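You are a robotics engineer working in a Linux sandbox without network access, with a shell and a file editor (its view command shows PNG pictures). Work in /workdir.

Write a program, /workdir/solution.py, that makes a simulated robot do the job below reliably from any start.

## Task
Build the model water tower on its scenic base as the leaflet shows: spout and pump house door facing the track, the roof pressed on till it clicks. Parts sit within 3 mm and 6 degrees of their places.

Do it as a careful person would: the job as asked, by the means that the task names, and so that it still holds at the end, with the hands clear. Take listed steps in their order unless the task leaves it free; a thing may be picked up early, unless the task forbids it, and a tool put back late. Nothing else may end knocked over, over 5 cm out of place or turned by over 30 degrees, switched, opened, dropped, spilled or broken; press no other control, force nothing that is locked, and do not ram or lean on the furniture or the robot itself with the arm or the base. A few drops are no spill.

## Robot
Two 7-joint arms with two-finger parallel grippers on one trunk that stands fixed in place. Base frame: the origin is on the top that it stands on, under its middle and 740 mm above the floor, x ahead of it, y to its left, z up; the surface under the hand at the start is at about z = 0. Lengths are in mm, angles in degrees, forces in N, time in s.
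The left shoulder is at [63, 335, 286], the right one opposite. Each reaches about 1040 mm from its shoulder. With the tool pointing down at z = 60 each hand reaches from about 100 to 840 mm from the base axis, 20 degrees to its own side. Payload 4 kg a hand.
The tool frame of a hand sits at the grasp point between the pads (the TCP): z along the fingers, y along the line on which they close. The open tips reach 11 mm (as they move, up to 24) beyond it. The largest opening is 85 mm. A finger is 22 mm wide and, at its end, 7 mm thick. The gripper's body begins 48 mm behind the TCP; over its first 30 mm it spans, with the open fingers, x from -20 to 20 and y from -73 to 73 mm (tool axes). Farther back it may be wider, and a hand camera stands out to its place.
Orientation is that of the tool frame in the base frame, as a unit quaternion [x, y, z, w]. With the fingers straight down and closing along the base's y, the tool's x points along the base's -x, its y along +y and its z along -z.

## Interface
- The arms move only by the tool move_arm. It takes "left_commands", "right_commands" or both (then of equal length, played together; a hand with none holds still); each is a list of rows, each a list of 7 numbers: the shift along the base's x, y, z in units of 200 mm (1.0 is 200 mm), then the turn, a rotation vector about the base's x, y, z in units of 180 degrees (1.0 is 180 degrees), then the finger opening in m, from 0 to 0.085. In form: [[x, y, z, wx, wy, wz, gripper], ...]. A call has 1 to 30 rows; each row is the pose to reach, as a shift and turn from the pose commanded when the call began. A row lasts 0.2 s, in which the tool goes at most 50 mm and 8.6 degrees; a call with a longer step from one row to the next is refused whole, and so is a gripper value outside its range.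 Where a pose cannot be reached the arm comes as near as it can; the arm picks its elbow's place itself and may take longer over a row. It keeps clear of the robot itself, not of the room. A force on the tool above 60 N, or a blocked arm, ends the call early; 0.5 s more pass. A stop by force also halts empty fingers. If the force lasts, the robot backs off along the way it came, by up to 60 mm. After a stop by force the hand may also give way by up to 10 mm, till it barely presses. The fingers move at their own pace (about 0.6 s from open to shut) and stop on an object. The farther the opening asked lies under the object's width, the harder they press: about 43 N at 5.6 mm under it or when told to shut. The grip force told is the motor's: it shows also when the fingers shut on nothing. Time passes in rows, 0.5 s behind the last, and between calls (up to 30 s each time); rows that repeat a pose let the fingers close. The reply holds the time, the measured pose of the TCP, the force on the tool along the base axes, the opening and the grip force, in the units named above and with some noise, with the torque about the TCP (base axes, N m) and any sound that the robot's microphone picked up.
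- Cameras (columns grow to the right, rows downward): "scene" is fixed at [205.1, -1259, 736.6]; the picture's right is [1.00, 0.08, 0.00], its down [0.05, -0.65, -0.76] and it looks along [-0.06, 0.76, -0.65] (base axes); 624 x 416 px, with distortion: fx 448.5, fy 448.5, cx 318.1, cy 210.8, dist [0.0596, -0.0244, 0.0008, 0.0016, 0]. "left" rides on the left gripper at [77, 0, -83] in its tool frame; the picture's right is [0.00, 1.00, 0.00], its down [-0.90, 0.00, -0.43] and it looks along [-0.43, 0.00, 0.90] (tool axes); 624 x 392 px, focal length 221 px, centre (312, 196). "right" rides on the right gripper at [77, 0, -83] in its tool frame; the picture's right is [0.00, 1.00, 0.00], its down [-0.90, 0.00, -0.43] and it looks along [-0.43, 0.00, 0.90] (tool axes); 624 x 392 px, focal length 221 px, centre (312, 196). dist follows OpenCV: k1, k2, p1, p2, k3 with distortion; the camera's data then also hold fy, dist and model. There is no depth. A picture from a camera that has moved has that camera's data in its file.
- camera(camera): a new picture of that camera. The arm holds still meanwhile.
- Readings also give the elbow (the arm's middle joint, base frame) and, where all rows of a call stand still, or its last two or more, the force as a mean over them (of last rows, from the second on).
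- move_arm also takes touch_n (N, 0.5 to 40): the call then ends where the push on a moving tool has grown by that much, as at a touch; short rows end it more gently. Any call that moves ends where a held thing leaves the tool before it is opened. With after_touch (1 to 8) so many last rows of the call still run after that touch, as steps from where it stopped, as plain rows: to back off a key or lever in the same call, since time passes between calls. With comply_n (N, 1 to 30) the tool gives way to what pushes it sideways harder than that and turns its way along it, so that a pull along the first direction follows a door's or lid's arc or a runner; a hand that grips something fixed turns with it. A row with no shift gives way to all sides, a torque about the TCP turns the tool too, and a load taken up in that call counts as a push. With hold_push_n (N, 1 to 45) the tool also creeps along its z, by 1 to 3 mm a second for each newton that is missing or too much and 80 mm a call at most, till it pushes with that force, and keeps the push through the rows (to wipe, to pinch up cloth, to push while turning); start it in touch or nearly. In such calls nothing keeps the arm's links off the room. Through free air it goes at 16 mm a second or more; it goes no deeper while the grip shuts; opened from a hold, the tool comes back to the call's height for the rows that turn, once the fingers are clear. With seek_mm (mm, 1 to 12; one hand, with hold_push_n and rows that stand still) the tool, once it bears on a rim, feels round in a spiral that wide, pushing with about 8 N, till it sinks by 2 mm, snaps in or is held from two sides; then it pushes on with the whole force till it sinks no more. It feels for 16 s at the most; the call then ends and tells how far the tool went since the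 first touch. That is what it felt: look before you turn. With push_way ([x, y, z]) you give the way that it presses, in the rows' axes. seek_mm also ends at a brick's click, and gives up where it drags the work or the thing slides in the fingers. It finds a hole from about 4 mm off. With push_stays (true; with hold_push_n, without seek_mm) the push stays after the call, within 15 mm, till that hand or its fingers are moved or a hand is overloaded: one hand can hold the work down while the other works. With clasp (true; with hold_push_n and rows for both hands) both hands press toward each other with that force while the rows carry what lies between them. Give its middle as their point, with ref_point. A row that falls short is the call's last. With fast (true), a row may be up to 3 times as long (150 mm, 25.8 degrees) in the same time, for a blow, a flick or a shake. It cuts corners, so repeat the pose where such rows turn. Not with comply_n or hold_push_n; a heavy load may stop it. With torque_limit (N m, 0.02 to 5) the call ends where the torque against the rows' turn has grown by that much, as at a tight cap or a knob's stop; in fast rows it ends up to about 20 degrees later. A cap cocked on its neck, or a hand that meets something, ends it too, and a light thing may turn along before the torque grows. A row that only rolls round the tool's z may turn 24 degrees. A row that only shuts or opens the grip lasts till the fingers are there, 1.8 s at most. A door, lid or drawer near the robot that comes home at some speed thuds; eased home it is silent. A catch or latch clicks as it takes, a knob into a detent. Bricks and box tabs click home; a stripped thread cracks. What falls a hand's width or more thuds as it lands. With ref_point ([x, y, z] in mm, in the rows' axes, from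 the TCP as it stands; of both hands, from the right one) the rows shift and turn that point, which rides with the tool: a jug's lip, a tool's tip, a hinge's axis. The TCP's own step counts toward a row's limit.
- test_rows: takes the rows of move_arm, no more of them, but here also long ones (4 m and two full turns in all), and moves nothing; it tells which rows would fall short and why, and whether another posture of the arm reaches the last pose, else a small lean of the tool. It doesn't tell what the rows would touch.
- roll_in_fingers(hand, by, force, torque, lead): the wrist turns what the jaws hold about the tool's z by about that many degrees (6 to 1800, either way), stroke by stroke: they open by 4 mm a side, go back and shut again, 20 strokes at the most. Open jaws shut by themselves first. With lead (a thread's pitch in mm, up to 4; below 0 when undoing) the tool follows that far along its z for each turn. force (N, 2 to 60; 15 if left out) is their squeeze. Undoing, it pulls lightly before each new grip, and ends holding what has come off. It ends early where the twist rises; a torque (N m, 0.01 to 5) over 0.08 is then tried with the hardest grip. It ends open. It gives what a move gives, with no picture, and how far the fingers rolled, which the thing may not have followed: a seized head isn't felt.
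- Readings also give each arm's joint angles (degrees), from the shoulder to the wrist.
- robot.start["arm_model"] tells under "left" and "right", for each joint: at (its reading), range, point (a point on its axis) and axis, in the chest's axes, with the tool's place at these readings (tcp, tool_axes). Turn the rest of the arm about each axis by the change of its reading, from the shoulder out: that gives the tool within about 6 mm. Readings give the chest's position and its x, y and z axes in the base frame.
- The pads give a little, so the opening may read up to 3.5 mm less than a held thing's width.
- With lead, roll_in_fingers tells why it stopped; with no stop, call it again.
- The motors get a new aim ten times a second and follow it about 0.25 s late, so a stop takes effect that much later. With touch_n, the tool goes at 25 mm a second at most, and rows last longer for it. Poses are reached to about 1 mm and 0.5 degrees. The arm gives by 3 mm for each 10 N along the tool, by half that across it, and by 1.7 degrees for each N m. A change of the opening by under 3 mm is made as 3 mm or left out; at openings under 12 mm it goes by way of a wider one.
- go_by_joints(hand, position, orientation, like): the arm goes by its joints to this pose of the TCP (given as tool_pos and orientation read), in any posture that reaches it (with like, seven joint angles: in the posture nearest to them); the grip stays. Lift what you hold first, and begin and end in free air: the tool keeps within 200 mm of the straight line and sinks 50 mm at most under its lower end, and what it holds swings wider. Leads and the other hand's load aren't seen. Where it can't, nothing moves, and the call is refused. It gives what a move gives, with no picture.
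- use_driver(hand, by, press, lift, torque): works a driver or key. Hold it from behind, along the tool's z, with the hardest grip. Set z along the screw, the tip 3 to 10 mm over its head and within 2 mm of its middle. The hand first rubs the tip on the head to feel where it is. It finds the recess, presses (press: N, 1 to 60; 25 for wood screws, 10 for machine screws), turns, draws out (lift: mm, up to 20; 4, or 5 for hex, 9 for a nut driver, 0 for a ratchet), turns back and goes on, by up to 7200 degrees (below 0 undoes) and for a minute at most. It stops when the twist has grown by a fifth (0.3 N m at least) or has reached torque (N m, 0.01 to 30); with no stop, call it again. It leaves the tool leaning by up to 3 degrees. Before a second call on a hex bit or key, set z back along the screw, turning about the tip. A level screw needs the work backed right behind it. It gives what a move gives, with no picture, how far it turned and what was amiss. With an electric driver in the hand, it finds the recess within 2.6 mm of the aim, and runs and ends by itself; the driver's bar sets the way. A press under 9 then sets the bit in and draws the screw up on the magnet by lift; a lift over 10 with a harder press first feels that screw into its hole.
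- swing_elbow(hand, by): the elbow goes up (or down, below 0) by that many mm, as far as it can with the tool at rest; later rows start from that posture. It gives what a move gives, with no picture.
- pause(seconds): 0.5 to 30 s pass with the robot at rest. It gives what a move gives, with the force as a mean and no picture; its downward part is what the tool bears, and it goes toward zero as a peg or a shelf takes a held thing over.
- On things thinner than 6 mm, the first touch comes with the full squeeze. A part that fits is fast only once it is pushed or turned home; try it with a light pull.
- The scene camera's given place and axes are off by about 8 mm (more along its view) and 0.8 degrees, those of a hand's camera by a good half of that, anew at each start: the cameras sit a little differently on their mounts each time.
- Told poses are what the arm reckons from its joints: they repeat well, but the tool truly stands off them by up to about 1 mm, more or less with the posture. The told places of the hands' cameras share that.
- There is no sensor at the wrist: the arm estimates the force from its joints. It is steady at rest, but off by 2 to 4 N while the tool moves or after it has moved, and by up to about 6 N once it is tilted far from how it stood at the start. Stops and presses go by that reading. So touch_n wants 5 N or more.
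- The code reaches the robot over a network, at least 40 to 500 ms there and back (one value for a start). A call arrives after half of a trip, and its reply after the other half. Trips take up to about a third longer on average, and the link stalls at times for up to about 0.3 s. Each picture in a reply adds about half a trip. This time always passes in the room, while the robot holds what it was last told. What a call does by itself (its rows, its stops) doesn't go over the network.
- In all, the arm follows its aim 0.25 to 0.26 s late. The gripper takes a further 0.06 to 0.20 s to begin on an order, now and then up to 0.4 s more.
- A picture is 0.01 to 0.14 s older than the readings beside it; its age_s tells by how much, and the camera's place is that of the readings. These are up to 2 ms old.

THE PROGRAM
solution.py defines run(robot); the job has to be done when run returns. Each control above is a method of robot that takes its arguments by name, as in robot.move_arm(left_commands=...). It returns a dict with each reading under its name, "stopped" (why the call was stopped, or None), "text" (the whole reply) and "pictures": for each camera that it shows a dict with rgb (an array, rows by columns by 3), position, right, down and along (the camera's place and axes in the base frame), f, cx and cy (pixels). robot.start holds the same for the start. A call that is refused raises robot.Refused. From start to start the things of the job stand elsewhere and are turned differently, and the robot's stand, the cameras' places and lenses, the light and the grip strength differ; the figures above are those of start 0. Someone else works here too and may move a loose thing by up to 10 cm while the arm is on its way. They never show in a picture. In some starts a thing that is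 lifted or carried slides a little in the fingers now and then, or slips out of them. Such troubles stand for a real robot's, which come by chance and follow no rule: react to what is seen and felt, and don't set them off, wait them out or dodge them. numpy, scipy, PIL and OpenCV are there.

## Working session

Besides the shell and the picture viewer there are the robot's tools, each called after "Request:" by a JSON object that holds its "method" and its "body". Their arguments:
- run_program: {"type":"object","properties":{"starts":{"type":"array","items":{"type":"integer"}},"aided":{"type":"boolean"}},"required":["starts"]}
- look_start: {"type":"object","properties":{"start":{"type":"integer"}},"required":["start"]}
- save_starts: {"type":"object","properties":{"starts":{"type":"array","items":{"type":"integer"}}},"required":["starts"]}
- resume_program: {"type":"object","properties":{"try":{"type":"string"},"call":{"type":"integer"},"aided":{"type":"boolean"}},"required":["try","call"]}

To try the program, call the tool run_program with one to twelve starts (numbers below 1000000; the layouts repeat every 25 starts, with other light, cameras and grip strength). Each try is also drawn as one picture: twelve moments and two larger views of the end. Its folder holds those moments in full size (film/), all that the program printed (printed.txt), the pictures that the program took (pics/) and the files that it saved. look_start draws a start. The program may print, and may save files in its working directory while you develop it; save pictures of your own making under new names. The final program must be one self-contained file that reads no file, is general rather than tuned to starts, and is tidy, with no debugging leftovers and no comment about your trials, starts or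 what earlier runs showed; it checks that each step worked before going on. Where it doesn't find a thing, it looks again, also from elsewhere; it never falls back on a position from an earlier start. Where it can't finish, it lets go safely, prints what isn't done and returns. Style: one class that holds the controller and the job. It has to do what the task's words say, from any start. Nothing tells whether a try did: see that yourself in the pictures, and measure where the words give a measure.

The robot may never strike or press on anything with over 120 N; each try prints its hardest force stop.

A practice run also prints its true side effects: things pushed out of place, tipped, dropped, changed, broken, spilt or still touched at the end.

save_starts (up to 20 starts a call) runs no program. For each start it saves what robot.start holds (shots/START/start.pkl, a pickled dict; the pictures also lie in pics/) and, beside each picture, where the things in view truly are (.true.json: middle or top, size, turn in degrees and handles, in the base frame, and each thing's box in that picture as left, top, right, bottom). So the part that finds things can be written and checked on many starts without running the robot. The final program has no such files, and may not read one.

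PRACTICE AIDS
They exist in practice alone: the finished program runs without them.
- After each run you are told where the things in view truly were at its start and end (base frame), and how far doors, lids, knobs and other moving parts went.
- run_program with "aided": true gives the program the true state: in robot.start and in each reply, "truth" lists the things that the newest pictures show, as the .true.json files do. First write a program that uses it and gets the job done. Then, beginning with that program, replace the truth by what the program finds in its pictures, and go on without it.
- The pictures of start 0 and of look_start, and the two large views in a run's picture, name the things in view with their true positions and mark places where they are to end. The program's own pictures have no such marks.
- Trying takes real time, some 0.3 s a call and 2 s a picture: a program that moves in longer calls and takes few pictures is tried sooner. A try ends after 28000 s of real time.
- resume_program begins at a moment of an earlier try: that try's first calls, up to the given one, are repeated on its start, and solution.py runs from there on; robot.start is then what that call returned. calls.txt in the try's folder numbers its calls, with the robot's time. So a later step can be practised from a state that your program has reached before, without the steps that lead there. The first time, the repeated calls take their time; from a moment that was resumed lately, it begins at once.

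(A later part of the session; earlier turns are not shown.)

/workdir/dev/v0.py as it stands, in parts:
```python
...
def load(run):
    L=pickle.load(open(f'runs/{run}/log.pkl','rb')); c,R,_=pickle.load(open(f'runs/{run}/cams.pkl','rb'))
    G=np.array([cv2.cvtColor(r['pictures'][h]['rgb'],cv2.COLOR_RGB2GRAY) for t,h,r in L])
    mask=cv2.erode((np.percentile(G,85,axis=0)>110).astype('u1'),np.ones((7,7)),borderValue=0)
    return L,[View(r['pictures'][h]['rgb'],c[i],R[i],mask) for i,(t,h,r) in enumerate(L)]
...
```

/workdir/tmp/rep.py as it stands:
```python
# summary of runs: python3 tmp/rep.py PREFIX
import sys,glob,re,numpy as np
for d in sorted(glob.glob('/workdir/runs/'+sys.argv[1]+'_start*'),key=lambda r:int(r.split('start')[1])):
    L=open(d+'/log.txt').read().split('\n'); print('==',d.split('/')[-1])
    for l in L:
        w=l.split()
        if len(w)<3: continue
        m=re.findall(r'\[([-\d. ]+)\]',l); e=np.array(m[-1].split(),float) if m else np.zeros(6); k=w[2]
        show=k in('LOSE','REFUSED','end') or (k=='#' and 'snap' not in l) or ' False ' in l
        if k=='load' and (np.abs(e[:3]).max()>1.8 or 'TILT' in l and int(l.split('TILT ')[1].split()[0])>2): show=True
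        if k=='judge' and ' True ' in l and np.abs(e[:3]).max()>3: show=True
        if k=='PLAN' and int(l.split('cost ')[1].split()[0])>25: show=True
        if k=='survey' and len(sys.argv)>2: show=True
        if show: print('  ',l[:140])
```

Request:
{"method": "run_program", "body": {"starts": [0,2,3,4,6,7,18,20], "aided": true}}

```text
start 0: the program ran to its end; ended at 461 s after 237 calls; force stops 0; side effects: none; picture: runs/017_start0/film.png
truly, at the start (base frame, mm): scenic base middle [232.0, -561.0, 11.0], turned 8.0 degrees; timber bent middle [319.0, -352.0, 34.0], turned -87.0 degrees; timber bent middle [236.0, -294.0, 34.0], turned -84.0 degrees; pipe housing middle [276.0, -438.0, 31.0], turned -177.0 degrees; tower ladder middle [94.0, -635.0, 59.0], turned -79.0 degrees; pump house middle [461.0, -754.0, 26.0], turned -167.0 degrees; tank platform middle [188.0, -379.0, 8.0], turned -64.0 degrees; water tank middle [309.0, -691.0, 25.0], turned 172.0 degrees; water spout middle [81.0, -595.0, 25.0], turned -167.0 degrees; tank roof middle [216.0, -814.0, 16.0], turned 55.0 degrees; helix leaflet middle [619.0, 165.0, 133.0], turned -90.0 degrees; track curve middle [352.0, -61.0, 20.0], turned -90.0 degrees; track curve middle [352.0, -125.0, 20.0], turned -90.0 degrees; track curve middle [352.0, -189.0, 20.0], turned -90.0 degrees; white spacer middle [187.0, -35.0, 19.0], turned -90.0 degrees; white spacer middle [187.0, -83.0, 19.0], turned -90.0 degrees
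truly, at the end (base frame, mm): scenic base middle [232.0, -560.0, 11.0], turned 8.0 degrees; timber bent middle [241.0, -649.0, 15.0], turned -150.0 degrees; timber bent middle [236.0, -294.0, 34.0], turned -84.0 degrees; pipe housing middle [276.0, -438.0, 31.0], turned -177.0 degrees; tower ladder middle [94.0, -635.0, 59.0], turned -79.0 degrees; pump house middle [461.0, -754.0, 26.0], turned -167.0 degrees; tank platform middle [188.0, -379.0, 8.0], turned -64.0 degrees; water tank middle [309.0, -691.0, 25.0], turned 172.0 degrees; water spout middle [81.0, -595.0, 25.0], turned -167.0 degrees; tank roof middle [216.0, -814.0, 16.0], turned 55.0 degrees
Setback: the bent does not go into its seat.
Setback: the bent slipped out of the fingers.
Stopped, as the bent is nowhere to be seen. Not in place: bent, bent, pipe housing, platform, tank, roof, spout, ladder, pump house.

start 2: the program ran to its end; ended at 499 s after 211 calls; force stops 0; side effects: none; picture: runs/017_start2/film.png
truly, at the start (base frame, mm): scenic base middle [199.0, -520.0, 11.0], turned -9.0 degrees; timber bent middle [294.0, -369.0, 34.0], turned -123.0 degrees; timber bent middle [196.0, -421.0, 34.0], turned -88.0 degrees; pipe housing middle [371.0, -414.0, 31.0], turned 76.0 degrees; tower ladder middle [286.0, -623.0, 59.0], turned -91.0 degrees; pump house middle [37.0, -671.0, 26.0], turned 148.0 degrees; tank platform middle [192.0, -298.0, 8.0], turned -90.0 degrees; water tank middle [330.0, -723.0, 25.0], turned 23.0 degrees; water spout middle [334.0, -539.0, 25.0], turned -61.0 degrees; tank roof middle [215.0, -860.0, 16.0], turned 124.0 degrees; water tower leaflet middle [534.0, -578.0, 133.0], turned -99.0 degrees; track curve middle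 [352.0, -61.0, 20.0], turned -90.0 degrees; track curve middle [352.0, -125.0, 20.0], turned -90.0 degrees; helix leaflet middle [619.0, 165.0, 133.0], turned -90.0 degrees; track curve middle [352.0, -189.0, 20.0], turned -90.0 degrees
truly, at the end (base frame, mm): scenic base middle [199.0, -520.0, 11.0], turned -9.0 degrees; timber bent middle [294.0, -369.0, 34.0], turned -123.0 degrees; timber bent middle [196.0, -421.0, 34.0], turned -88.0 degrees; pipe housing middle [371.0, -414.0, 31.0], turned 76.0 degrees; tower ladder middle [286.0, -623.0, 59.0], turned -91.0 degrees; pump house middle [37.0, -671.0, 26.0], turned 148.0 degrees; tank platform middle [192.0, -298.0, 8.0], turned -90.0 degrees; water tank middle [330.0, -723.0, 25.0], turned 23.0 degrees; water spout middle [334.0, -539.0, 25.0], turned -61.0 degrees; tank roof middle [215.0, -860.0, 16.0], turned 124.0 degrees
Stopped, as the bent is nowhere to be seen. Not in place: bent, bent, pipe housing, platform, tank, roof, spout, ladder, pump house.

start 3: the program ran to its end; ended at 662 s after 356 calls; force stops 0; side effects: none; picture: runs/017_start3/film.png
truly, at the start (base frame, mm): scenic base middle [239.0, -410.0, 11.0], turned -79.0 degrees; timber bent middle [354.0, -256.0, 34.0], turned -106.0 degrees; timber bent middle [260.0, -163.0, 34.0], turned -92.0 degrees; pipe housing middle [124.0, -210.0, 31.0], turned 65.0 degrees; tower ladder middle [318.0, -616.0, 59.0], turned -103.0 degrees; pump house middle [270.0, -557.0, 26.0], turned 102.0 degrees; tank platform middle [374.0, -371.0, 8.0], turned 14.0 degrees; water tank middle [230.0, -667.0, 25.0], turned -168.0 degrees; water spout middle [283.0, -225.0, 25.0], turned -163.0 degrees; tank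 roof middle [348.0, -687.0, 16.0], turned 127.0 degrees; track curve middle [352.0, -89.0, 20.0], turned -90.0 degrees; track curve middle [352.0, -25.0, 20.0], turned -90.0 degrees; track curve middle [352.0, 39.0, 20.0], turned -90.0 degrees; white spacer middle [187.0, -79.0, 19.0], turned -90.0 degrees; white spacer middle [187.0, -31.0, 19.0], turned -90.0 degrees; thumb nut middle [189.0, -128.0, 7.0], turned 90.0 degrees
truly, at the end (base frame, mm): scenic base middle [239.0, -410.0, 11.0], turned -79.0 degrees; timber bent middle [257.0, -407.0, 48.0], turned 100.0 degrees; timber bent middle [249.0, -362.0, 48.0], turned 101.0 degrees; pipe housing middle [253.0, -384.0, 45.0], turned -79.0 degrees; tower ladder middle [243.0, -336.0, 73.0], turned -79.0 degrees; pump house middle [271.0, -462.0, 40.0], turned -79.0 degrees; tank platform middle [242.0, -387.0, 83.0], turned -79.0 degrees; water tank middle [252.0, -385.0, 109.0], turned -147.0 degrees; water spout middle [206.0, -394.0, 109.0], turned -79.0 degrees; tank roof middle [252.0, -385.0, 144.0], turned 43.0 degrees
The water tower is built.

start 4: the program ran to its end; ended at 349 s after 124 calls; force stops 0; side effects: none; picture: runs/017_start4/film.png
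truly, at the start (base frame, mm): scenic base middle [304.0, 373.0, 11.0], turned -134.0 degrees; timber bent middle [478.0, 420.0, 34.0], turned -166.0 degrees; timber bent middle [474.0, 353.0, 34.0], turned -136.0 degrees; pipe housing middle [365.0, 607.0, 31.0], turned -158.0 degrees; tower ladder middle [214.0, 193.0, 59.0], turned -156.0 degrees; pump house middle [66.0, 235.0, 26.0], turned -70.0 degrees; tank platform middle [365.0, 522.0, 8.0], turned 50.0 degrees; water tank middle [-42.0, 366.0, 25.0], turned 75.0 degrees; water spout middle [359.0, 234.0, 25.0], turned -90.0 degrees; tank roof middle [168.0, 438.0, 16.0], turned 115.0 degrees; thumb nut middle [468.0, 624.0, 7.0], turned 45.0 degrees; white spacer middle [501.0, 660.0, 19.0], turned -135.0 degrees; water tower leaflet middle [487.0, 143.0, 133.0], turned -139.0 degrees; white spacer middle [535.0, 694.0, 19.0], turned -135.0 degrees; track curve middle [611.0, 537.0, 20.0], turned -135.0 degrees; white spacer middle [569.0, 728.0, 19.0], turned -135.0 degrees
truly, at the end (base frame, mm): scenic base middle [304.0, 373.0, 11.0], turned -134.0 degrees; timber bent middle [478.0, 420.0, 34.0], turned -166.0 degrees; timber bent middle [474.0, 353.0, 34.0], turned -136.0 degrees; pipe housing middle [365.0, 607.0, 31.0], turned -158.0 degrees; tower ladder middle [214.0, 193.0, 59.0], turned -156.0 degrees; pump house middle [66.0, 235.0, 26.0], turned -70.0 degrees; tank platform middle [365.0, 522.0, 8.0], turned 50.0 degrees; water tank middle [-42.0, 366.0, 25.0], turned 75.0 degrees; water spout middle [359.0, 234.0, 25.0], turned -90.0 degrees; tank roof middle [168.0, 438.0, 16.0], turned 115.0 degrees
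Stopped, as the pump house is nowhere to be seen. Not in place: bent, bent, pipe housing, platform, tank, roof, spout, ladder, pump house.

start 6: the program ran to its end; ended at 876 s after 368 calls; force stops 0; side effects: wt column is still touched; picture: runs/017_start6/film.png
truly, at the start (base frame, mm): scenic base middle [307.0, -3.0, 11.0], turned -80.0 degrees; timber bent middle [209.0, 123.0, 34.0], turned -88.0 degrees; timber bent middle [352.0, 251.0, 34.0], turned -114.0 degrees; pipe housing middle [131.0, 0.0, 31.0], turned -104.0 degrees; tower ladder middle [185.0, 26.0, 59.0], turned -119.0 degrees; pump house middle [226.0, -148.0, 26.0], turned -78.0 degrees; tank platform middle [190.0, 228.0, 8.0], turned -125.0 degrees; water tank middle [21.0, 115.0, 25.0], turned -59.0 degrees; water spout middle [412.0, -194.0, 25.0], turned 94.0 degrees; tank roof middle [63.0, -85.0, 16.0], turned 171.0 degrees; track curve middle [352.0, 411.0, 20.0], turned -90.0 degrees; track curve middle [352.0, 475.0, 20.0], turned -90.0 degrees; water tower leaflet middle [532.0, 56.0, 133.0], turned -100.0 degrees; track curve middle [352.0, 539.0, 20.0], turned -90.0 degrees; thumb nut middle [189.0, 372.0, 7.0], turned 90.0 degrees; white spacer middle [187.0, 421.0, 19.0], turned -90.0 degrees
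truly, at the end (base frame, mm): scenic base middle [307.0, -3.0, 11.0], turned -80.0 degrees; timber bent middle [325.0, -1.0, 48.0], turned 100.0 degrees; timber bent middle [317.0, 45.0, 48.0], turned -81.0 degrees; pipe housing middle [240.0, -5.0, 835.0], turned -160.0 degrees; tower ladder middle [185.0, 26.0, 59.0], turned -119.0 degrees; pump house middle [226.0, -148.0, 26.0], turned -78.0 degrees; tank platform middle [190.0, 228.0, 8.0], turned -125.0 degrees; water tank middle [21.0, 115.0, 25.0], turned -59.0 degrees; water spout middle [412.0, -194.0, 25.0], turned 94.0 degrees; tank roof middle [63.0, -85.0, 16.0], turned 171.0 degrees
Setback: the bent did not come between the pads as it should.
Setback: the bent did not come between the pads as it should.
Setback: the bent did not come between the pads as it should.
Setback: the bent did not come between the pads as it should.
Setback: the pipe housing slipped out of the fingers.
Stopped, as the pipe housing is nowhere to be seen. Not in place: pipe housing, platform, tank, roof, spout, ladder, pump house.

start 7: the program ran to its end; ended at 880 s after 543 calls; force stops 0; side effects: none; picture: runs/017_start7/film.png
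truly, at the start (base frame, mm): scenic base middle [316.0, 447.0, 11.0], turned 143.0 degrees; timber bent middle [413.0, 548.0, 34.0], turned -150.0 degrees; timber bent middle [383.0, 525.0, 34.0], turned -142.0 degrees; pipe housing middle [231.0, 601.0, 31.0], turned 74.0 degrees; tower ladder middle [174.0, 297.0, 59.0], turned -105.0 degrees; pump house middle [292.0, 288.0, 26.0], turned 162.0 degrees; tank platform middle [456.0, 342.0, 8.0], turned -76.0 degrees; water tank middle [213.0, 66.0, 25.0], turned -63.0 degrees; water spout middle [191.0, 514.0, 25.0], turned 103.0 degrees; tank roof middle [121.0, 227.0, 16.0], turned 98.0 degrees; thumb nut middle [468.0, 624.0, 7.0], turned 45.0 degrees; white spacer middle [501.0, 660.0, 19.0], turned -135.0 degrees; white spacer middle [535.0, 694.0, 19.0], turned -135.0 degrees; track curve middle [611.0, 537.0, 20.0], turned -135.0 degrees; water tower leaflet middle [542.0, 177.0, 133.0], turned -132.0 degrees; white spacer middle [569.0, 728.0, 19.0], turned -135.0 degrees
truly, at the end (base frame, mm): scenic base middle [316.0, 447.0, 11.0], turned 143.0 degrees; timber bent middle [305.0, 433.0, 48.0], turned 144.0 degrees; timber bent middle [342.0, 405.0, 48.0], turned 143.0 degrees; pipe housing middle [323.0, 419.0, 45.0], turned 53.0 degrees; tower ladder middle [363.0, 389.0, 73.0], turned 142.0 degrees; pump house middle [257.0, 464.0, 40.0], turned 143.0 degrees; tank platform middle [330.0, 428.0, 83.0], turned 144.0 degrees; water tank middle [324.0, 420.0, 109.0], turned -175.0 degrees; water spout middle [351.0, 458.0, 109.0], turned 144.0 degrees; tank roof middle [324.0, 420.0, 144.0], turned 139.0 degrees
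Setback: the ladder does not go into its seat.
Setback: the ladder does not go into its seat.
The water tower is built.

start 18: the program ran to its end; ended at 1035 s after 568 calls; force stops 0; side effects: none; picture: runs/017_start18/film.png
truly, at the start (base frame, mm): scenic base middle [332.0, -416.0, 11.0], turned -98.0 degrees; timber bent middle [328.0, -246.0, 34.0], turned -81.0 degrees; timber bent middle [324.0, -192.0, 34.0], turned -60.0 degrees; pipe housing middle [384.0, -253.0, 31.0], turned 44.0 degrees; tower ladder middle [182.0, -603.0, 59.0], turned -114.0 degrees; pump house middle [203.0, -449.0, 26.0], turned -134.0 degrees; tank platform middle [106.0, -115.0, 8.0], turned -171.0 degrees; water tank middle [376.0, -580.0, 25.0], turned 37.0 degrees; water spout middle [186.0, -544.0, 25.0], turned -143.0 degrees; tank roof middle [230.0, -240.0, 16.0], turned 66.0 degrees; water tower leaflet middle [563.0, -481.0, 133.0], turned -94.0 degrees; track curve middle [352.0, -25.0, 20.0], turned -90.0 degrees; track curve middle [352.0, -89.0, 20.0], turned -90.0 degrees; track curve middle [352.0, 39.0, 20.0], turned -90.0 degrees; white spacer middle [187.0, -79.0, 19.0], turned -90.0 degrees; white spacer middle [187.0, -31.0, 19.0], turned -90.0 degrees
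truly, at the end (base frame, mm): scenic base middle [331.0, -416.0, 11.0], turned -98.0 degrees; timber bent middle [349.0, -420.0, 48.0], turned -98.0 degrees; timber bent middle [356.0, -375.0, 48.0], turned -99.0 degrees; pipe housing middle [352.0, -397.0, 45.0], turned -98.0 degrees; tower ladder middle [182.0, -603.0, 59.0], turned -114.0 degrees; pump house middle [203.0, -449.0, 26.0], turned -134.0 degrees; tank platform middle [342.0, -395.0, 83.0], turned -99.0 degrees; water tank middle [353.0, -397.0, 109.0], turned 162.0 degrees; water spout middle [228.0, -568.0, 7.0], turned -98.0 degrees; tank roof middle [353.0, -397.0, 144.0], turned -12.0 degrees
Setback: the bent does not go into its seat.
Setback: the pipe housing does not go into its seat.
Setback: the spout does not go into its seat.
Setback: the spout did not come between the pads as it should.
Stopped, as there is no way to grasp the spout and bring it to its place. Not in place: spout, ladder, pump house.

start 20: the program ran to its end; ended at 448 s after 220 calls; force stops 0; side effects: none; picture: runs/017_start20/film.png
truly, at the start (base frame, mm): scenic base middle [319.0, 402.0, 11.0], turned 46.0 degrees; timber bent middle [425.0, 527.0, 34.0], turned -154.0 degrees; timber bent middle [509.0, 518.0, 34.0], turned -115.0 degrees; pipe housing middle [254.0, 579.0, 31.0], turned 71.0 degrees; tower ladder middle [129.0, 253.0, 59.0], turned -165.0 degrees; pump house middle [92.0, 434.0, 26.0], turned 90.0 degrees; tank platform middle [181.0, 476.0, 8.0], turned -59.0 degrees; water tank middle [360.0, 588.0, 25.0], turned -170.0 degrees; water spout middle [487.0, 380.0, 25.0], turned 11.0 degrees; tank roof middle [287.0, 185.0, 16.0], turned 169.0 degrees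; water tower leaflet middle [500.0, 159.0, 133.0], turned -130.0 degrees; thumb nut middle [468.0, 624.0, 7.0], turned 45.0 degrees; white spacer middle [501.0, 660.0, 19.0], turned -135.0 degrees; white spacer middle [535.0, 694.0, 19.0], turned -135.0 degrees
truly, at the end (base frame, mm): scenic base middle [319.0, 402.0, 11.0], turned 46.0 degrees; timber bent middle [358.0, 463.0, 55.0], turned 21.0 degrees; timber bent middle [275.0, 383.0, 48.0], turned -134.0 degrees; pipe housing middle [254.0, 579.0, 31.0], turned 71.0 degrees; tower ladder middle [129.0, 253.0, 59.0], turned -165.0 degrees; pump house middle [92.0, 434.0, 26.0], turned 90.0 degrees; tank platform middle [181.0, 476.0, 8.0], turned -59.0 degrees; water tank middle [360.0, 588.0, 25.0], turned -170.0 degrees; water spout middle [487.0, 380.0, 25.0], turned 11.0 degrees; tank roof middle [287.0, 185.0, 16.0], turned 169.0 degrees
Setback: the bent slipped out of the fingers.
Setback: the bent slipped out of the fingers.
Stopped, as the bent is nowhere to be seen. Not in place: bent, pipe housing, platform, tank, roof, spout, ladder, pump house.
```

```bash
cd /workdir; grep -E "judge|calib|survey" runs/017_start2/log.txt | cut -c1-125 | head -14; echo; grep -E "judge|calib|survey" runs/017_start4/log.txt | cut -c1-125 | head -12; echo; grep -vE "refit base|judge" runs/017_start0/log.txt | cut -c1-125 | head -42
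```

```text
29 p6 calib right [0.8 1.2 -5.5 -0.3 -0. 0.1] [0.5 0.1 -0.2 0. -0. -0.1]
33 p8 judge tank [0.65, 0.61, 0.69] True [330.6 -723. 0.] 1.0 [0.6 0. 0. -0. -0. -5.]
37 p10 judge pipe housing [0.6, 0.58, 0.62] True [372.1 -413.6 0.] 1.0 [1.1 0.4 0. -0. -0. -0.8]
42 p12 judge pump house [0.46, 0.44, 0.55] False [37.1 -671.6 0.] 1.0 [0.1 -0.6 0. -0. -0. 0.2]
54 p17 judge pump house [0.28, 0.36, 0.16] False [72.9 -364.1 15.9] 0.1 [35.9 306.9 15.9 -39.4 81.3 -51.1]
59 p19 judge pump house [0.27, 0.24, 0.26] False [180.5 -302.5 37.7] -0.8 [143.5 368.5 37.7 -56.6 133.5 -29.7]
74 p26 judge pump house [0.47, 0.44, 0.55] False [36.9 -671.7 0.] 1.0 [-0.1 -0.7 0. -0. -0. -0.1]
78 p28 judge pump house [0.27, 0.28, 0.22] False [203.2 -841.8 18.9] 0.1 [166.2 -170.8 18.9 64.1 -84.9 105.5]
117 p39 judge pump house [0.47, 0.48, 0.58] True [37. -671.2 0.] 1.0 [0. -0.2 0. 0. 0. 0.1]
123 p41 judge platform [0.58, 0.59, 0.61] True [203.8 -297.2 0.] 1.0 [0.8 0.8 0. -0. 0. -0.]
129 p43 judge roof [0.56, 0.56, 0.6] True [215.7 -860. 0.] 1.0 [0.7 -0. 0. 0. -0. 7.2]
134 p45 judge bent [0.5, 0.39, 0.42] False [196. -420.6 -0.] 1.0 [-0. 0.4 -0. 0. -0. 0.2]
138 p47 judge bent [0.49, 0.46, 0.52] True [295. -368.1 0.] 1.0 [1. 0.9 0. 0. 0. -0.1]
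142 p49 judge bent [0.5, 0.41, 0.43] False [196.6 -420.7 0.] 1.0 [0.6 0.3 0. 0. 0. -0.3]

27 p6 calib left [-4.1 6. 7.4 -0.1 0.2 0.5] [0.7 -0.1 -0.1 -0. -0. 0.4]
36 p8 judge tank [0.68, 0.69, 0.77] True [-42.1 365.6 0.] 1.0 [-0.1 -0.4 0. -0. 0. 0.5]
42 p10 judge pipe housing [0.59, 0.61, 0.76] True [365.2 607.5 0.] 1.0 [0.2 0.5 0. 0. -0. 0.2]
46 p12 judge pump house [0.26, 0.26, 0.21] False [178.3 446.4 0.] 1.0 [112.3 211.4 0. -0. -0. -160.3]
56 p17 judge pump house [0.3, 0.29, 0.39] False [359.6 513.6 37.7] -0.8 [293.6 278.6 37.7 -127.6 -96. -54.5]
60 p19 judge pump house [0.25, 0.29, 0.24] False [161.9 459.2 18.9] 0.1 [95.9 224.2 18.9 -62. 92.5 -114.9]
77 p26 judge pump house [0.3, 0.35, 0.21] False [32.3 -7.6 18.9] 0.1 [-33.7 -242.6 18.9 -14.3 111.3 116.3]
83 p28 judge pump house [0.26, 0.29, 0.25] False [166.7 457.1 18.9] 0.1 [100.7 222.1 18.9 76.3 41.4 13.6]
87 p30 judge pump house [0.26, 0.29, 0.41] False [387.3 508.2 18.9] 0.1 [321.3 273.2 18.9 -71.6 -49.9 23.8]
117 p40 judge pump house [0.27, 0.29, 0.24] False [174.7 457.8 18.9] 0.1 [108.7 222.8 18.9 40.1 -115.7 130.1]
121 p42 judge pump house [0.26, 0.29, 0.43] False [368.4 500.8 18.9] 0.1 [302.4 265.8 18.9 -72. -49.3 23.]

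26 p6 calib right [-3.1 0.5 8.3 -0.1 -0.2 0.2] [-0.4 1.3 -0.4 0. 0. -0.2]
69 p24 survey [([427.0, -502.0], -75)] cpu 24 t 156.5
69 p24 PLAN bent right 52 cost 1 [-1.6 0. 67.9] slants [10, 10] to [184.6 -548. 13.6]
73 p25 refit bent 0.54 [-0.6 0.3 0. -0. -0. 0.3]
75 p26 refit bent 0.59 [-0.5 0.2 -0. -0. -0. 0.3]
77 p27 refit bent 0.61 [-0.3 0. -0. -0. -0. 0.2]
84 p28 load bent 0.45 [1.4 0.2 3.2 -0.6 0. -0.2] TILT 1 grip 51.9 17.1
86 p29 load bent 0.46 [0.9 0.3 3. 0.1 -0.1 -0.2] TILT 2 grip 51.9 16.9
88 p30 load bent 0.47 [0.8 0.7 2.6 0.3 -0.1 -0.1] TILT 2 grip 51.9 17.0
90 p30 # move_arm touch  F [-0.7 0.6 0.3]
90 p30 home bent False [1.4 -0.3 8.7 -0.1 -0. 0.2] F [-0.9 -0.5 0.2]
92 p31 load bent 0.47 [1.2 1. 3. 0. 0.1 -0.2] TILT 1 grip 51.9 17.0
94 p31 # move_arm touch  F [-1. -0.7 -2.1]
94 p31 home bent False [1. 0.3 3. -0. -0.1 0.2] F [0.6 -1. 1.7]
97 p32 load bent 0.55 [0.8 -0.2 2.3 0.1 0.1 -0.2] grip 51.9 17.3
101 p32 # move_arm touch  F [-0.3 0.2 -0.4]
101 p32 home bent False [0.2 -0.7 9.2 -0.1 0. 0.1] F [-1.4 0.5 -0.6]
104 p33 load bent 0.58 [0.5 0.6 1.2 0.2 0.1 -0.2] TILT 1 grip 51.9 17.2
106 p33 # move_arm touch  F [-1.9 0.7 -0.4]
106 p33 home bent False [0.6 -0.7 7.5 -0.1 -0. 0.1] F [-0.9 2.3 0.1]
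109 p34 load bent 0.58 [1.3 1. 1.5 0.2 0.1 -0.2] TILT 1 grip 51.9 17.1
112 p34 # move_arm touch  F [-0.8 -0.5 -0.4]
112 p34 home bent False [-0.1 0.5 7.4 -0. 0.1 0.] F [0.2 0.2 1.3]
115 p35 load bent 0.59 [0.3 0.7 1.9 0.1 0.1 -0.3] TILT 1 grip 51.9 17.5
117 p35 # move_arm touch  F [-2.2 0. -0.2]
117 p35 home bent False [-0. -0.6 7.3 0. 0.1 -0.] F [-1. 0.9 1.1]
120 p36 load bent 0.59 [0.4 0.9 1.2 0.1 0. -0.3] TILT 1 grip 51.9 17.4
124 p36 # move_arm touch  F [0.1 1.5 -0.3]
124 p36 home bent False [-0.4 0.2 8.7 0. 0.1 -0.] F [-0.2 -0.5 1.]
127 p37 load bent 0.6 [0.8 0.6 0.9 0. -0. -0.2] TILT 1 grip 51.9 17.1
130 p37 # move_arm touch  F [-1.3 0.1 0.3]
130 p37 home bent False [-1.1 -0.5 6.6 0.1 -0.1 -0.] F [-0.7 0.1 -1.2]
135 p38 load bent 0.58 [-0.8 0.3 0.9 -0.9 -0.1 -0.] TILT 1 grip 51.9 17.1
137 p38 # move_arm touch  F [-1.9 -0.7 0.9]
140 p38 PLAN bent right 52 cost 1 [-1.6 0. 67.9] slants [10, 10] to [184.7 -548.5 13.6]
144 p39 refit bent 0.54 [-0.2 0.7 0. 0. 0.1 -0.6]
146 p40 refit bent 0.62 [-0.3 0.7 0. 0. 0.1 -0.6]
148 p41 refit bent 0.62 [-0.5 0.6 0. 0. 0.1 -0.6]
152 p41 # go_by_joints stopped (right hand): the held thing left the tool; the commanded pose is now the measured one thud F 
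152 p41 LOSE bent slipped out of the fingers [-47.4 -25.6 134.9 -2.6 -2.3 7.8] TILT 74
237 p74 end cpu 60 t 461.2
```

```bash
cd /workdir; sed -n '/LOSE/,$p' runs/017_start0/log.txt | cut -c1-125; for s in 6 20; do echo == $s; python3 tmp/rep.py 017 | sed -n "/start$s\$/,/end cpu/p" | grep -v "judge.*False" | cut -c1-135; done
```

```text
152 p41 LOSE bent slipped out of the fingers [-47.4 -25.6 134.9 -2.6 -2.3 7.8] TILT 74
162 p46 judge bent [0.39, 0.38, 0.43] False [210.9 -664.8 6.5] -0.0 [-30.1 -15.8 6.5 -107.5 -67.9 57.6] TILT 74
166 p48 judge bent [0.37, 0.38, 0.43] False [264.2 -635.4 6.5] -0.0 [23.2 13.6 6.5 44.4 -80.8 -1.5] TILT 74
170 p50 judge bent [0.33, 0.42, 0.46] False [261.1 -629.4 6.5] -0.0 [20.1 19.6 6.5 49.4 -77.9 4.1] TILT 74
184 p57 judge bent [0.39, 0.37, 0.42] False [261.9 -632. 6.4] -0.0 [20.9 17. 6.4 46.2 -79.7 0.5] TILT 74
188 p59 judge bent [0.36, 0.41, 0.46] False [211.3 -664.4 6.5] -0.0 [-29.7 -15.4 6.5 -106.1 -68.9 58.4] TILT 74
192 p61 judge bent [0.36, 0.45, 0.36] False [268.3 -608.8 26.] -0.0 [27.3 40.2 26. 94.6 -25.4 -69.3] TILT 74
230 p72 judge bent [0.39, 0.38, 0.41] False [266.4 -640.8 6.5] -0.0 [25.4 8.2 6.5 41.9 -82.1 -4.2] TILT 74
234 p74 judge bent [0.35, 0.37, 0.42] False [258. -633.9 6.4] -0.0 [17. 15.1 6.4 45.4 -80.2 -0.4] TILT 74
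237 p74 end cpu 60 t 461.2
== 6
== 017_start6
   98 p34 LOSE bent did not come between the pads as it should [0.6 0.4 -0. 0. 0. 0.5]
   122 p42 LOSE bent did not come between the pads as it should [-0. 0.5 0. 0. 0. 0.6]
   175 p58 LOSE bent did not come between the pads as it should [-0.5 0.4 -0. 0. -0. 0.5]
   197 p66 LOSE bent did not come between the pads as it should [0.5 -0.1 -0. -0. -0. 0.5]
   224 p76 load bent 0.41 [-0.3 1.3 3. -0. -1. -0.3] grip 52.1 19.1
   226 p77 load bent 0.39 [-0.3 0.9 3.3 -0. -0.2 -0.2] TILT 1 grip 52.1 19.8
   229 p77 # move_arm touch  F [-1.5 1.1 0.6]
   229 p77 home bent False [-0.1 1. 3.4 0.1 0. 0.] F [0.1 -1.3 0.7]
   232 p78 load bent 0.4 [-0.3 1.2 3.3 0.1 -0.3 -0.2] TILT 1 grip 52.1 18.8
   234 p78 # move_arm touch  F [-3.1 -0.6 -1.3]
   234 p78 home bent False [-0.3 0.5 3.2 0.4 0.1 0.1] F [-2.5 0.6 -0.1]
   236 p79 load bent 0.42 [-0.7 1.9 2.9 0. -0.6 -0.2] grip 52.1 19.1
   240 p79 # move_arm touch  F [-1.1 1.7 -0.2]
   240 p79 home bent False [0.4 -0.1 10.1 -0.3 0. 0.1] F [-1.2 2.6 -0.6]
   243 p80 load bent 0.45 [0.2 1.7 2.6 -0.2 -0.3 -0.2] grip 52.1 18.7
   263 p85 LOSE pipe housing slipped out of the fingers [0.2 -0.2 -0.4 0.1 -0.1 -0.4] TILT 1
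   333 p111 REFUSED go_by_joints [63. 64. 0. 20. -3. 86. -47.] it found no way there; nothing moved
   334 p111 REFUSED go_by_joints [63. 60. 0. 28. -4. 81. -43.] it found no way there; nothing moved
   335 p111 REFUSED go_by_joints [64. 54. 0. 44. 1. 67. -44.] it found no way there; nothing moved
   336 p111 REFUSED go_by_joints [62. 59. 0. 31. -6. 79. -37.] it found no way there; nothing moved
   337 p111 REFUSED go_by_joints [63. 58. 0. 29. -4. 83. -43.] it found no way there; nothing moved
   338 p111 REFUSED go_by_joints [61. 53. 0. 46. -5. 64. -33.] it found no way there; nothing moved
   339 p111 REFUSED go_by_joints [65. 51. 0. 46. 1. 68. -44.] it found no way there; nothing moved
   362 p119 REFUSED go_by_joints [55. 68. 0. 15. -15. 94. -101.] it found no way there; nothing moved
   368 p120 end cpu 95 t 875.8
== 20
== 017_start20
   114 p35 # go_by_joints stopped (left hand): the held thing left the tool; the commanded pose is now the measured one thud F [0.5 -0.
   114 p35 LOSE bent slipped out of the fingers [1.4 -13.8 138.7 0.3 0.3 3.9] TILT 3
   138 p43 # go_by_joints stopped (left hand): the held thing left the tool; the commanded pose is now the measured one thud F [-0.6 -0
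   138 p43 LOSE bent slipped out of the fingers [0.5 -0. 118.2 -0.4 0. -2.2]
   220 p74 end cpu 55 t 447.8
```

```bash
cd /workdir; cat > tmp/v.py <<'E'
# crops of logged pictures: run, list, x0,y0,x1,y1, scale, cols
import pickle,sys,cv2,numpy as np
D=pickle.load(open(f'runs/{sys.argv[1]}/log.pkl','rb')); L=D['log']
x0,y0,x1,y1,sc,n=eval(sys.argv[3]) if len(sys.argv)>3 else (0,0,624,392,.8,3); ims=[]
for i in eval(sys.argv[2]):
    im=cv2.resize(cv2.imdecode(L[i]['pic']['rgb'],1)[y0:y1,x0:x1,::-1],None,fx=sc,fy=sc,interpolation=cv2.INTER_CUBIC); im=(255*(im/255.)**.7).astype('u1'); cv2.putText(im,str(i),(4,20),0,.7,(0,255,255),2); ims.append(im)
while len(ims)%n: ims.append(ims[0]*0)
cv2.imwrite('tmp/a.png',np.vstack([np.hstack(ims[k:k+n]) for k in range(0,len(ims),n)]))
E
python3 tmp/v.py 017_start0 "[42,43,44]" "100,20,524,300,1.2,3"; cp tmp/a.png tmp/b.png;  python3 tmp/v.py 017_start4 "[1,2,3,4,5,6]"
```

```text
(no output)
```

View /workdir/tmp/b.png

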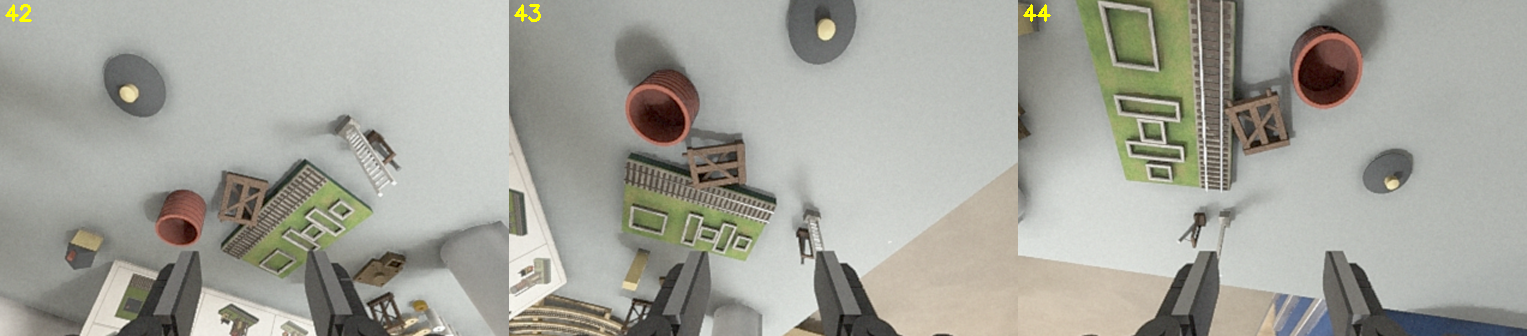

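View /workdir/tmp/a.png

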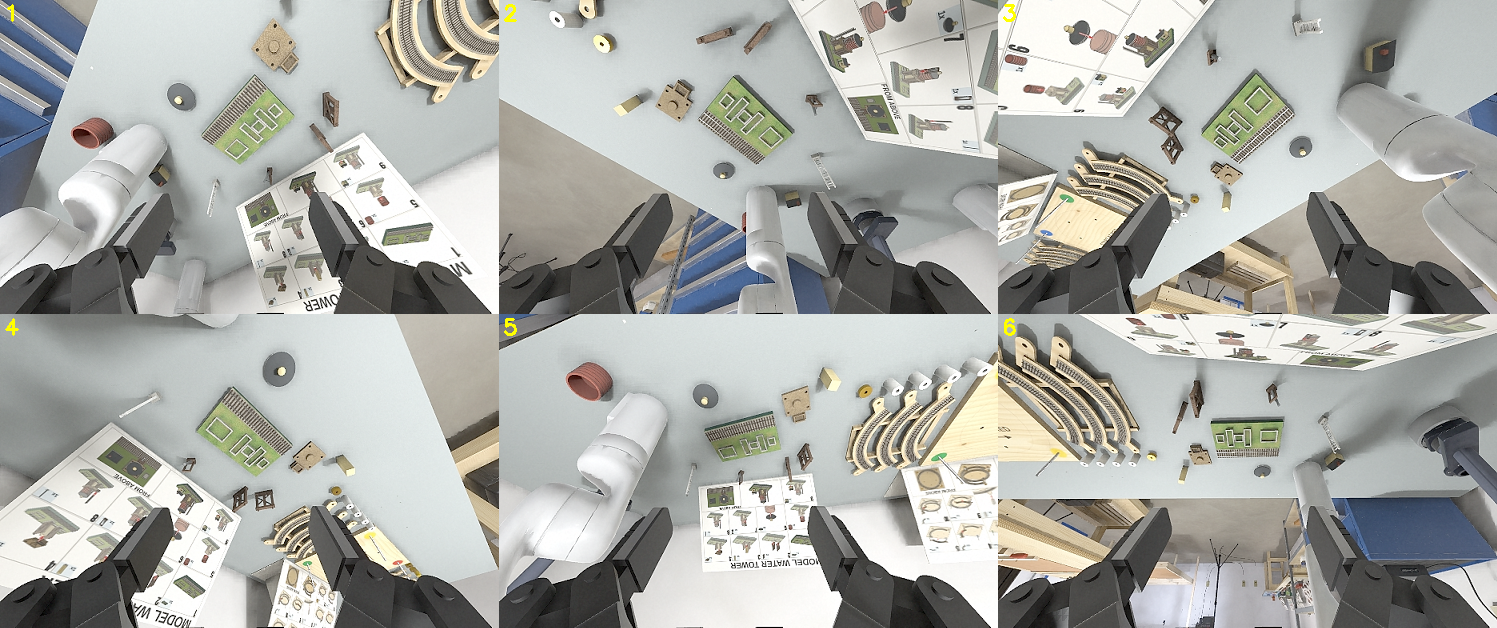

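```bash
cd /workdir; sed -n '148,153p' runs/017_start0/calls.txt | tr '\n' '|'; echo; sed -n '109,115p;133,139p' runs/017_start20/calls.txt | tr '\n' '|'; echo; sed -n '94,99p;259,264p' runs/017_start6/calls.txt | tr '\n' '|'; echo; grep -E "PLAN|load|judge.*bent" runs/017_start20/log.txt | cut -c1-130; grep -E "PLAN" runs/017_start6/log.txt | cut -c1-130; grep -E " load " runs/017_start6/log.txt | head -3| cut -c1-130
cat > solution.py <<'E'
def run(robot):
    h='left' if robot.start.get('left_tool_pos',[0,0,0])[2]<200 else 'right'
    def op(g,n=1):
        return robot.move_arm(**{h+'_commands':[[0,0,0,0,0,0,g/1000]]*n})
    for g in (48.5,48,47.5,47,46,45,43):
        op(65); r=op(g); q=robot.pause(seconds=1)
        print(g,r[h+'_finger_gap'],r[h+'_finger_force'],q[h+'_finger_gap'],q[h+'_finger_force'])
    print(op(65)[h+'_finger_gap'])
E
```

```text
148 274.0 s camera|149 275.4 s move_arm|150 276.6 s move_arm|151 278.3 s move_arm|152 280.7 s go_by_joints|153 282.5 s go_by_joints|
109 202.0 s camera|110 203.1 s move_arm|111 204.3 s move_arm|112 205.6 s move_arm|113 207.2 s move_arm|114 210.0 s go_by_joints|115 211.9 s go_by_joints|133 247.2 s move_arm|134 248.7 s move_arm|135 249.9 s move_arm|136 251.6 s move_arm|137 257.4 s go_by_joints|138 260.8 s go_by_joints|139 263.1 s go_by_joints|
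94 262.3 s camera|95 264.7 s move_arm|96 265.0 s camera|97 266.4 s move_arm|98 267.6 s move_arm|99 269.5 s move_arm|259 633.6 s move_arm|260 633.9 s camera|261 635.1 s move_arm|262 640.9 s move_arm|263 642.2 s move_arm|264 644.2 s move_arm|
56 p18 judge bent [0.52, 0.51, 0.58] True [509.3 518. -0.] 1.0 [0.3 0. -0. 0. 0. 0.6]
60 p20 judge bent [0.49, 0.5, 0.57] True [425.3 527.9 0.] 1.0 [0.3 0.9 0. 0. 0. 0.8]
70 p24 PLAN bent left 52 cost 1 [-1.6 0. 67.9] slants [10, 10] to [275.7 382.6 13.9]
87 p28 load bent 0.61 [0. 0.6 0.2 0.1 0.2 0.7] grip 52.1 18.2
89 p29 load bent 0.6 [-0.1 0.5 -0.4 0.1 0.2 0.7] grip 52.1 18.3
91 p30 load bent 0.59 [-0.1 -0.2 -0.2 0.1 0.2 0.8] grip 52.1 18.5
101 p32 PLAN bent left 52 cost 2 [0. 0. 68.1] slants [0, 0] to [306.9 416.1 13.8]
124 p40 judge bent [0.52, 0.48, 0.54] True [401.6 517.3 0.] 1.0 [-0.4 0.3 0. -0. -0. 0.7]
124 p40 PLAN bent left 52 cost 1 [0. 0. 68.1] slants [0, 0] to [306.9 416.1 13.8]
148 p48 judge bent [0.49, 0.32, 0.27] False [373.1 466.2 26.] 0.0 [15.1 3.2 5. -74.2 -52.3 22.3]
162 p55 judge bent [0.29, 0.25, 0.34] False [676.7 473.6 26.] -0.0 [318.7 10.6 5. -64.3 -66.2 38.8]
166 p57 judge bent [0.27, 0.24, 0.42] False [596.8 514.7 26.] -0.0 [238.8 51.7 5. -72.5 83.9 75.7]
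171 p59 judge bent [0.25, 0.24, 0.37] False [639.8 496.5 26.] -0.0 [281.8 33.5 5. -80.1 69.1 86.8]
206 p70 judge bent [0.29, 0.17, 0.19] False [435. 1023.2 26.] 0.0 [77. 560.2 5. -92.1 20.9 -52.5]
212 p72 judge bent [0.29, 0.16, 0.19] False [468. 1035.9 68.] -1.0 [110. 572.9 47. -173.4 48.2 0.]
217 p74 judge bent [0.28, 0.33, 0.3] False [368.7 464.9 26.] -0.0 [10.7 1.9 5. -76.3 -48.7 18.1]
87 p31 PLAN bent right 52 cost 0 [0. 0. 68.1] slants [0, 0] to [316.5 44.9 14.2]
112 p39 PLAN bent right 52 cost 0 [0. 0. 68.1] slants [0, 0] to [316.5 44.9 14.2]
135 p47 PLAN bent right 52 cost 0 [0. 0. 68.1] slants [0, 0] to [316.5 44.9 14.2]
163 p55 PLAN bent right 52 cost 0 [0. 0. 68.1] slants [0, 0] to [324.8 -0.6 14.1]
186 p63 PLAN bent right 52 cost 0 [0. 0. 68.1] slants [0, 0] to [324.8 -0.6 14.1]
208 p71 PLAN bent right 52 cost 0 [0. 0. 68.1] slants [0, 0] to [324.8 -0.6 14.1]
252 p82 PLAN pipe housing right 18 cost 4 [0. 0. 67.] slants [0, 0] to [321.1 21.7 13.8]
151 p51 load bent 0.54 [0.2 -0.4 0.2 -0. 0.2 0.5] grip 52.1 18.2
153 p52 load bent 0.51 [-0.1 0.5 0.1 -0. 0.2 0.4] grip 52.1 18.5
155 p53 load bent 0.52 [0.3 0.2 0.1 -0.2 0.1 0.4] grip 52.1 18.1
```

Request:
{"method": "resume_program", "body": {"try": "017_start6", "call": 96}}

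```text
start 6: the program ran to its end; ended at 307 s after 22 calls; force stops 0; side effects: none; picture: runs/018_start6/film.png
truly, at the start (base frame, mm): scenic base middle [307.0, -3.0, 11.0], turned -80.0 degrees; timber bent middle [209.0, 123.0, 34.0], turned -88.0 degrees; timber bent middle [352.0, 251.0, 34.0], turned -114.0 degrees; pipe housing middle [131.0, 0.0, 31.0], turned -104.0 degrees; tower ladder middle [185.0, 26.0, 59.0], turned -119.0 degrees; pump house middle [226.0, -148.0, 26.0], turned -78.0 degrees; tank platform middle [190.0, 228.0, 8.0], turned -125.0 degrees; water tank middle [21.0, 115.0, 25.0], turned -59.0 degrees; water spout middle [412.0, -194.0, 25.0], turned 94.0 degrees; tank roof middle [63.0, -85.0, 16.0], turned 171.0 degrees; track curve middle [352.0, 411.0, 20.0], turned -90.0 degrees; track curve middle [352.0, 475.0, 20.0], turned -90.0 degrees; water tower leaflet middle [532.0, 56.0, 133.0], turned -100.0 degrees; track curve middle [352.0, 539.0, 20.0], turned -90.0 degrees; thumb nut middle [189.0, 372.0, 7.0], turned 90.0 degrees; white spacer middle [187.0, 421.0, 19.0], turned -90.0 degrees
truly, at the end (base frame, mm): scenic base middle [307.0, -3.0, 11.0], turned -80.0 degrees; timber bent middle [209.0, 123.0, 34.0], turned -88.0 degrees; timber bent middle [351.0, 251.0, 34.0], turned -114.0 degrees; pipe housing middle [131.0, 0.0, 31.0], turned -104.0 degrees; tower ladder middle [185.0, 26.0, 59.0], turned -119.0 degrees; pump house middle [226.0, -148.0, 26.0], turned -78.0 degrees; tank platform middle [190.0, 228.0, 8.0], turned -125.0 degrees; water tank middle [21.0, 115.0, 25.0], turned -59.0 degrees; water spout middle [412.0, -194.0, 25.0], turned 94.0 degrees; tank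 roof middle [63.0, -85.0, 16.0], turned 171.0 degrees; track curve middle [352.0, 411.0, 20.0], turned -90.0 degrees; thumb nut middle [189.0, 372.0, 7.0], turned 90.0 degrees; track curve middle [352.0, 475.0, 20.0], turned -90.0 degrees; white spacer middle [187.0, 421.0, 19.0], turned -90.0 degrees; water tower leaflet middle [532.0, 56.0, 133.0], turned -100.0 degrees; white spacer middle [187.0, 469.0, 19.0], turned -90.0 degrees
48.5 52.1 4.4 52.1 4.6
48 51.7 5.8 51.7 6.1
47.5 51.7 19.4 51.7 19.1
47 51.7 19.3 51.7 19.1
46 51.7 19.3 51.7 19.5
45 51.7 19.7 51.7 19.6
43 52.1 15.7 52.1 16.1
64.8
```

```bash
cd /workdir; f(){ grep -E " (PLAN|load|home|LOSE|seated) ($2)" runs/017_start$1/log.txt | sed -E 's/ grip .*//; s/ F \[.*//; s/(pipe|pump) //' | cut -c1-100; }; f 7 "ladder" | head -24; echo; f 18 "spout|bent" | head -60
```

```text
291 p87 PLAN ladder left 15.1 cost 14 [-16.2 0. 116.] slants [40, 40] to [363. 388.9 13.9]
307 p91 load ladder 0.55 [-2.5 2. 0.5 0.2 0.3 -1.9]
309 p92 load ladder 0.58 [-2.6 1.4 0.4 0.1 0. -2.2]
311 p93 load ladder 0.6 [-2.1 1.2 1.3 0.1 0. -2.2]
313 p93 home ladder False [0.5 -0.5 8.1 0.2 -0.1 0.2]
315 p94 load ladder 0.6 [-1.8 1.9 1.6 0. -0.1 -2.2]
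319 p94 home ladder False [0.5 -0.7 8.5 0.1 -0.1 0.2]
322 p95 load ladder 0.62 [-2.2 1.9 1.2 0. -0.1 -2.2]
326 p95 home ladder False [0.8 -0.1 6.6 -0. 0.4 -0.2]
329 p96 load ladder 0.6 [-1.7 1. 1.1 -0.1 -0.1 -1.8]
333 p96 home ladder False [-0. -0.5 9.1 -0.1 -0.2 0.2]
336 p97 load ladder 0.6 [-1.5 1.6 1.4 -0.2 -0.2 -2.2]
340 p97 home ladder False [0.9 -0.4 9.1 -0.2 0.2 -0.3]
343 p98 load ladder 0.61 [-2.6 1.2 1.4 -0.3 0.2 -1.7] TILT 1
345 p98 home ladder False [-0.6 0.2 7.6 -0.1 0.1 -0.4]
348 p99 load ladder 0.61 [-1.7 1. 1.4 -0.3 0. -1.8] TILT 1
352 p99 home ladder False [1. 0. 7.7 -0.3 -0.3 0.2]
355 p100 load ladder 0.6 [-1.3 1.1 2.2 -0. 0.1 -1.7] TILT 1
358 p100 home ladder False [0.5 -0.1 9.5 0.2 -0. 0.2]
362 p101 load ladder 0.62 [-2.1 1.1 2.6 -0.2 0.3 -1.7] TILT 1
367 p101 PLAN ladder left 15.1 cost 5 [-7.8 0. 115.8] slants [10, 10] to [362.7 389.4 13.5]
382 p105 load ladder 0.62 [-2.1 1.2 -0.1 -0.3 -0.4 -3.3]
384 p106 load ladder 0.62 [-1.7 0.9 0.4 -0.5 0.1 -2.9] TILT 1
386 p107 load ladder 0.63 [-1. 0. -0.3 -0.3 -0.3 -3.3] TILT 1

67 p24 PLAN bent right 52 cost 1 [0. 0. 68.1] slants [0, 0] to [355.8 -375.3 13.8]
84 p28 load bent 0.58 [-1.6 -0.4 0.1 0. 0.1 0.7]
86 p29 load bent 0.57 [-1.5 -0. 0.5 0.2 0.3 0.2]
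88 p30 load bent 0.57 [-1.3 -0.2 -0.1 0.2 -0.2 0.6]
92 p30 home bent True [0.9 0.6 0.2 -0.1 0.1 -0.]
98 p32 seated bent True 0.54 [0.1 -0.2 -1. 1.4 -0.4 -0.6] true [-1.7 -0.1 -0.1 -0. 0. 0.7]
98 p32 PLAN bent right 8 cost 6 [0. 0. 72.1] slants [0, 0] to [348.6 -420.7 13.9]
114 p36 load bent 0.51 [-0.5 -0.8 3.6 0.1 0.9 -0.4] TILT 1
116 p37 load bent 0.51 [-0.4 0.3 3.5 -0.4 0.4 -0.2]
118 p38 load bent 0.43 [-0.5 -0.2 4.2 0.4 0.4 -0.3] TILT 1
122 p38 home bent False [0.4 0.3 3.7 0. -0.1 -0.1]
124 p39 load bent 0.52 [-0.7 0.4 3.7 -0.2 -0.1 -0.3]
127 p39 home bent False [0.5 -0.3 3.5 0.1 -0.1 -0.]
130 p40 load bent 0.49 [-1.1 -0.1 3.5 -0.1 -0.3 -0.2]
134 p40 home bent False [0.4 -0.2 9.1 0.2 -0.6 0.]
137 p41 load bent 0.45 [-1. 0.5 3.3 0.3 -0.2 -0.3] TILT 1
139 p41 home bent False [0.1 -0.7 8.5 0.2 0.2 -0.]
142 p42 load bent 0.54 [-0.1 -0.2 3.5 0.2 -0.3 -0.3] TILT 1
146 p42 home bent False [0.4 0. 3.5 0.4 -0.2 -0.1]
149 p43 load bent 0.53 [-0.6 0.1 3.6 0.1 -0.1 -0.3] TILT 1
151 p43 home bent False [-0. -0.3 3.4 -0.2 -0.1 -0.1]
154 p44 load bent 0.5 [0. 0.5 3.2 0.1 -0.1 -0.5] TILT 1
156 p44 home bent False [-0. -0.2 10. 0.1 0.1 0.2]
159 p45 load bent 0.49 [0.1 0.6 4. -0.2 -0.1 -0.1] TILT 1
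162 p45 home bent False [0.1 -0.3 10.3 0.1 -0.1 0.1]
167 p46 load bent 0.54 [-1.2 0.9 3.9 -0.2 0.2 -0.3] TILT 1
172 p46 PLAN bent right 52 cost 1 [0. 0. 68.1] slants [0, 0] to [348.2 -419.8 14.2]
188 p50 load bent 0.47 [-0.6 0.7 2.3 0.4 -0.2 -0.2]
190 p51 load bent 0.49 [-0.8 0.5 2. -0.3 -0.1 -0.3] TILT 1
192 p52 load bent 0.53 [-1.3 0.8 2.2 -0.5 -0. -0.2] TILT 1
196 p52 home bent False [-0.3 0.3 6.4 0.3 -0.1 0.]
199 p53 load bent 0.55 [-1. 0.5 1.3 -0. 0.1 -0.2]
203 p53 home bent True [0.5 0.1 1.3 0. 0.1 0.]
209 p55 seated bent True 0.59 [0.4 -0.7 -0.6 0.8 -0.2 -0.] true [-1.3 0.3 0.2 -0.1 -0. -0.3]
457 p111 PLAN spout right 20 cost 9 [-0. -6. 54.9] slants [0, 0] to [311.8 -391.9 83.8]
474 p115 load spout 0.45 [-0.6 0.1 3.7 -0.1 -0.3 0.1] TILT 1
476 p116 load spout 0.49 [-1.5 -0.6 3.6 -0.1 -0.2 0.8] TILT 1
478 p117 load spout 0.46 [-0.8 -0.5 4. -0.1 -0.3 0.8] TILT 1
480 p117 home spout False [-0.2 -0.1 3.3 0. -0.2 0.2]
483 p118 load spout 0.47 [-1.4 -0.4 4.3 -0.1 -0.3 0.8] TILT 1
487 p118 home spout False [-0. -0.2 8.3 0.1 0.5 -0.]
490 p119 load spout 0.49 [-1.7 0.4 4.1 -0.1 -0.4 0.7] TILT 1
494 p119 home spout False [0.8 -0.7 3.6 0.1 0.4 0.1]
497 p120 load spout 0.46 [-1.2 0.1 4.5 -0.1 -0.5 0.7] TILT 1
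501 p120 home spout False [0.1 -0. 10. -0.1 -0.3 0.2]
504 p121 load spout 0.47 [-1.4 0.1 3.6 -0. 0.2 -0.3] TILT 1
508 p121 home spout False [-0.3 -0.2 9. 0. -0.4 0.2]
511 p122 load spout 0.48 [-1.1 -0.1 3.5 -0.1 0.3 -0.2] TILT 1
515 p122 home spout False [-0.4 0.2 3.9 -0.1 -0.5 0.2]
518 p123 load spout 0.47 [-1. -0.7 3.9 -0.1 0.2 -0.3] TILT 1
522 p123 home spout False [-0.8 0. 3.7 -0.1 -0.5 0.2]
525 p124 load spout 0.46 [-1.8 0.1 4.2 -0.1 0.2 -0.2] TILT 1
529 p124 home spout False [1.5 -0.4 9.9 -0.2 -0.4 0.]
533 p125 load spout 0.54 [-0.4 0.1 3.4 -0. -0.1 -0.3] TILT 5
538 p125 PLAN spout right 20 cost 5 [-0. -6. 54.9] slants [0, 0] to [311.7 -391.1 83.7]
549 p128 LOSE spout did not come between the pads as it should [23.2 -5.5 14. -0.1 -0.1 -0.5] TILT 7
```

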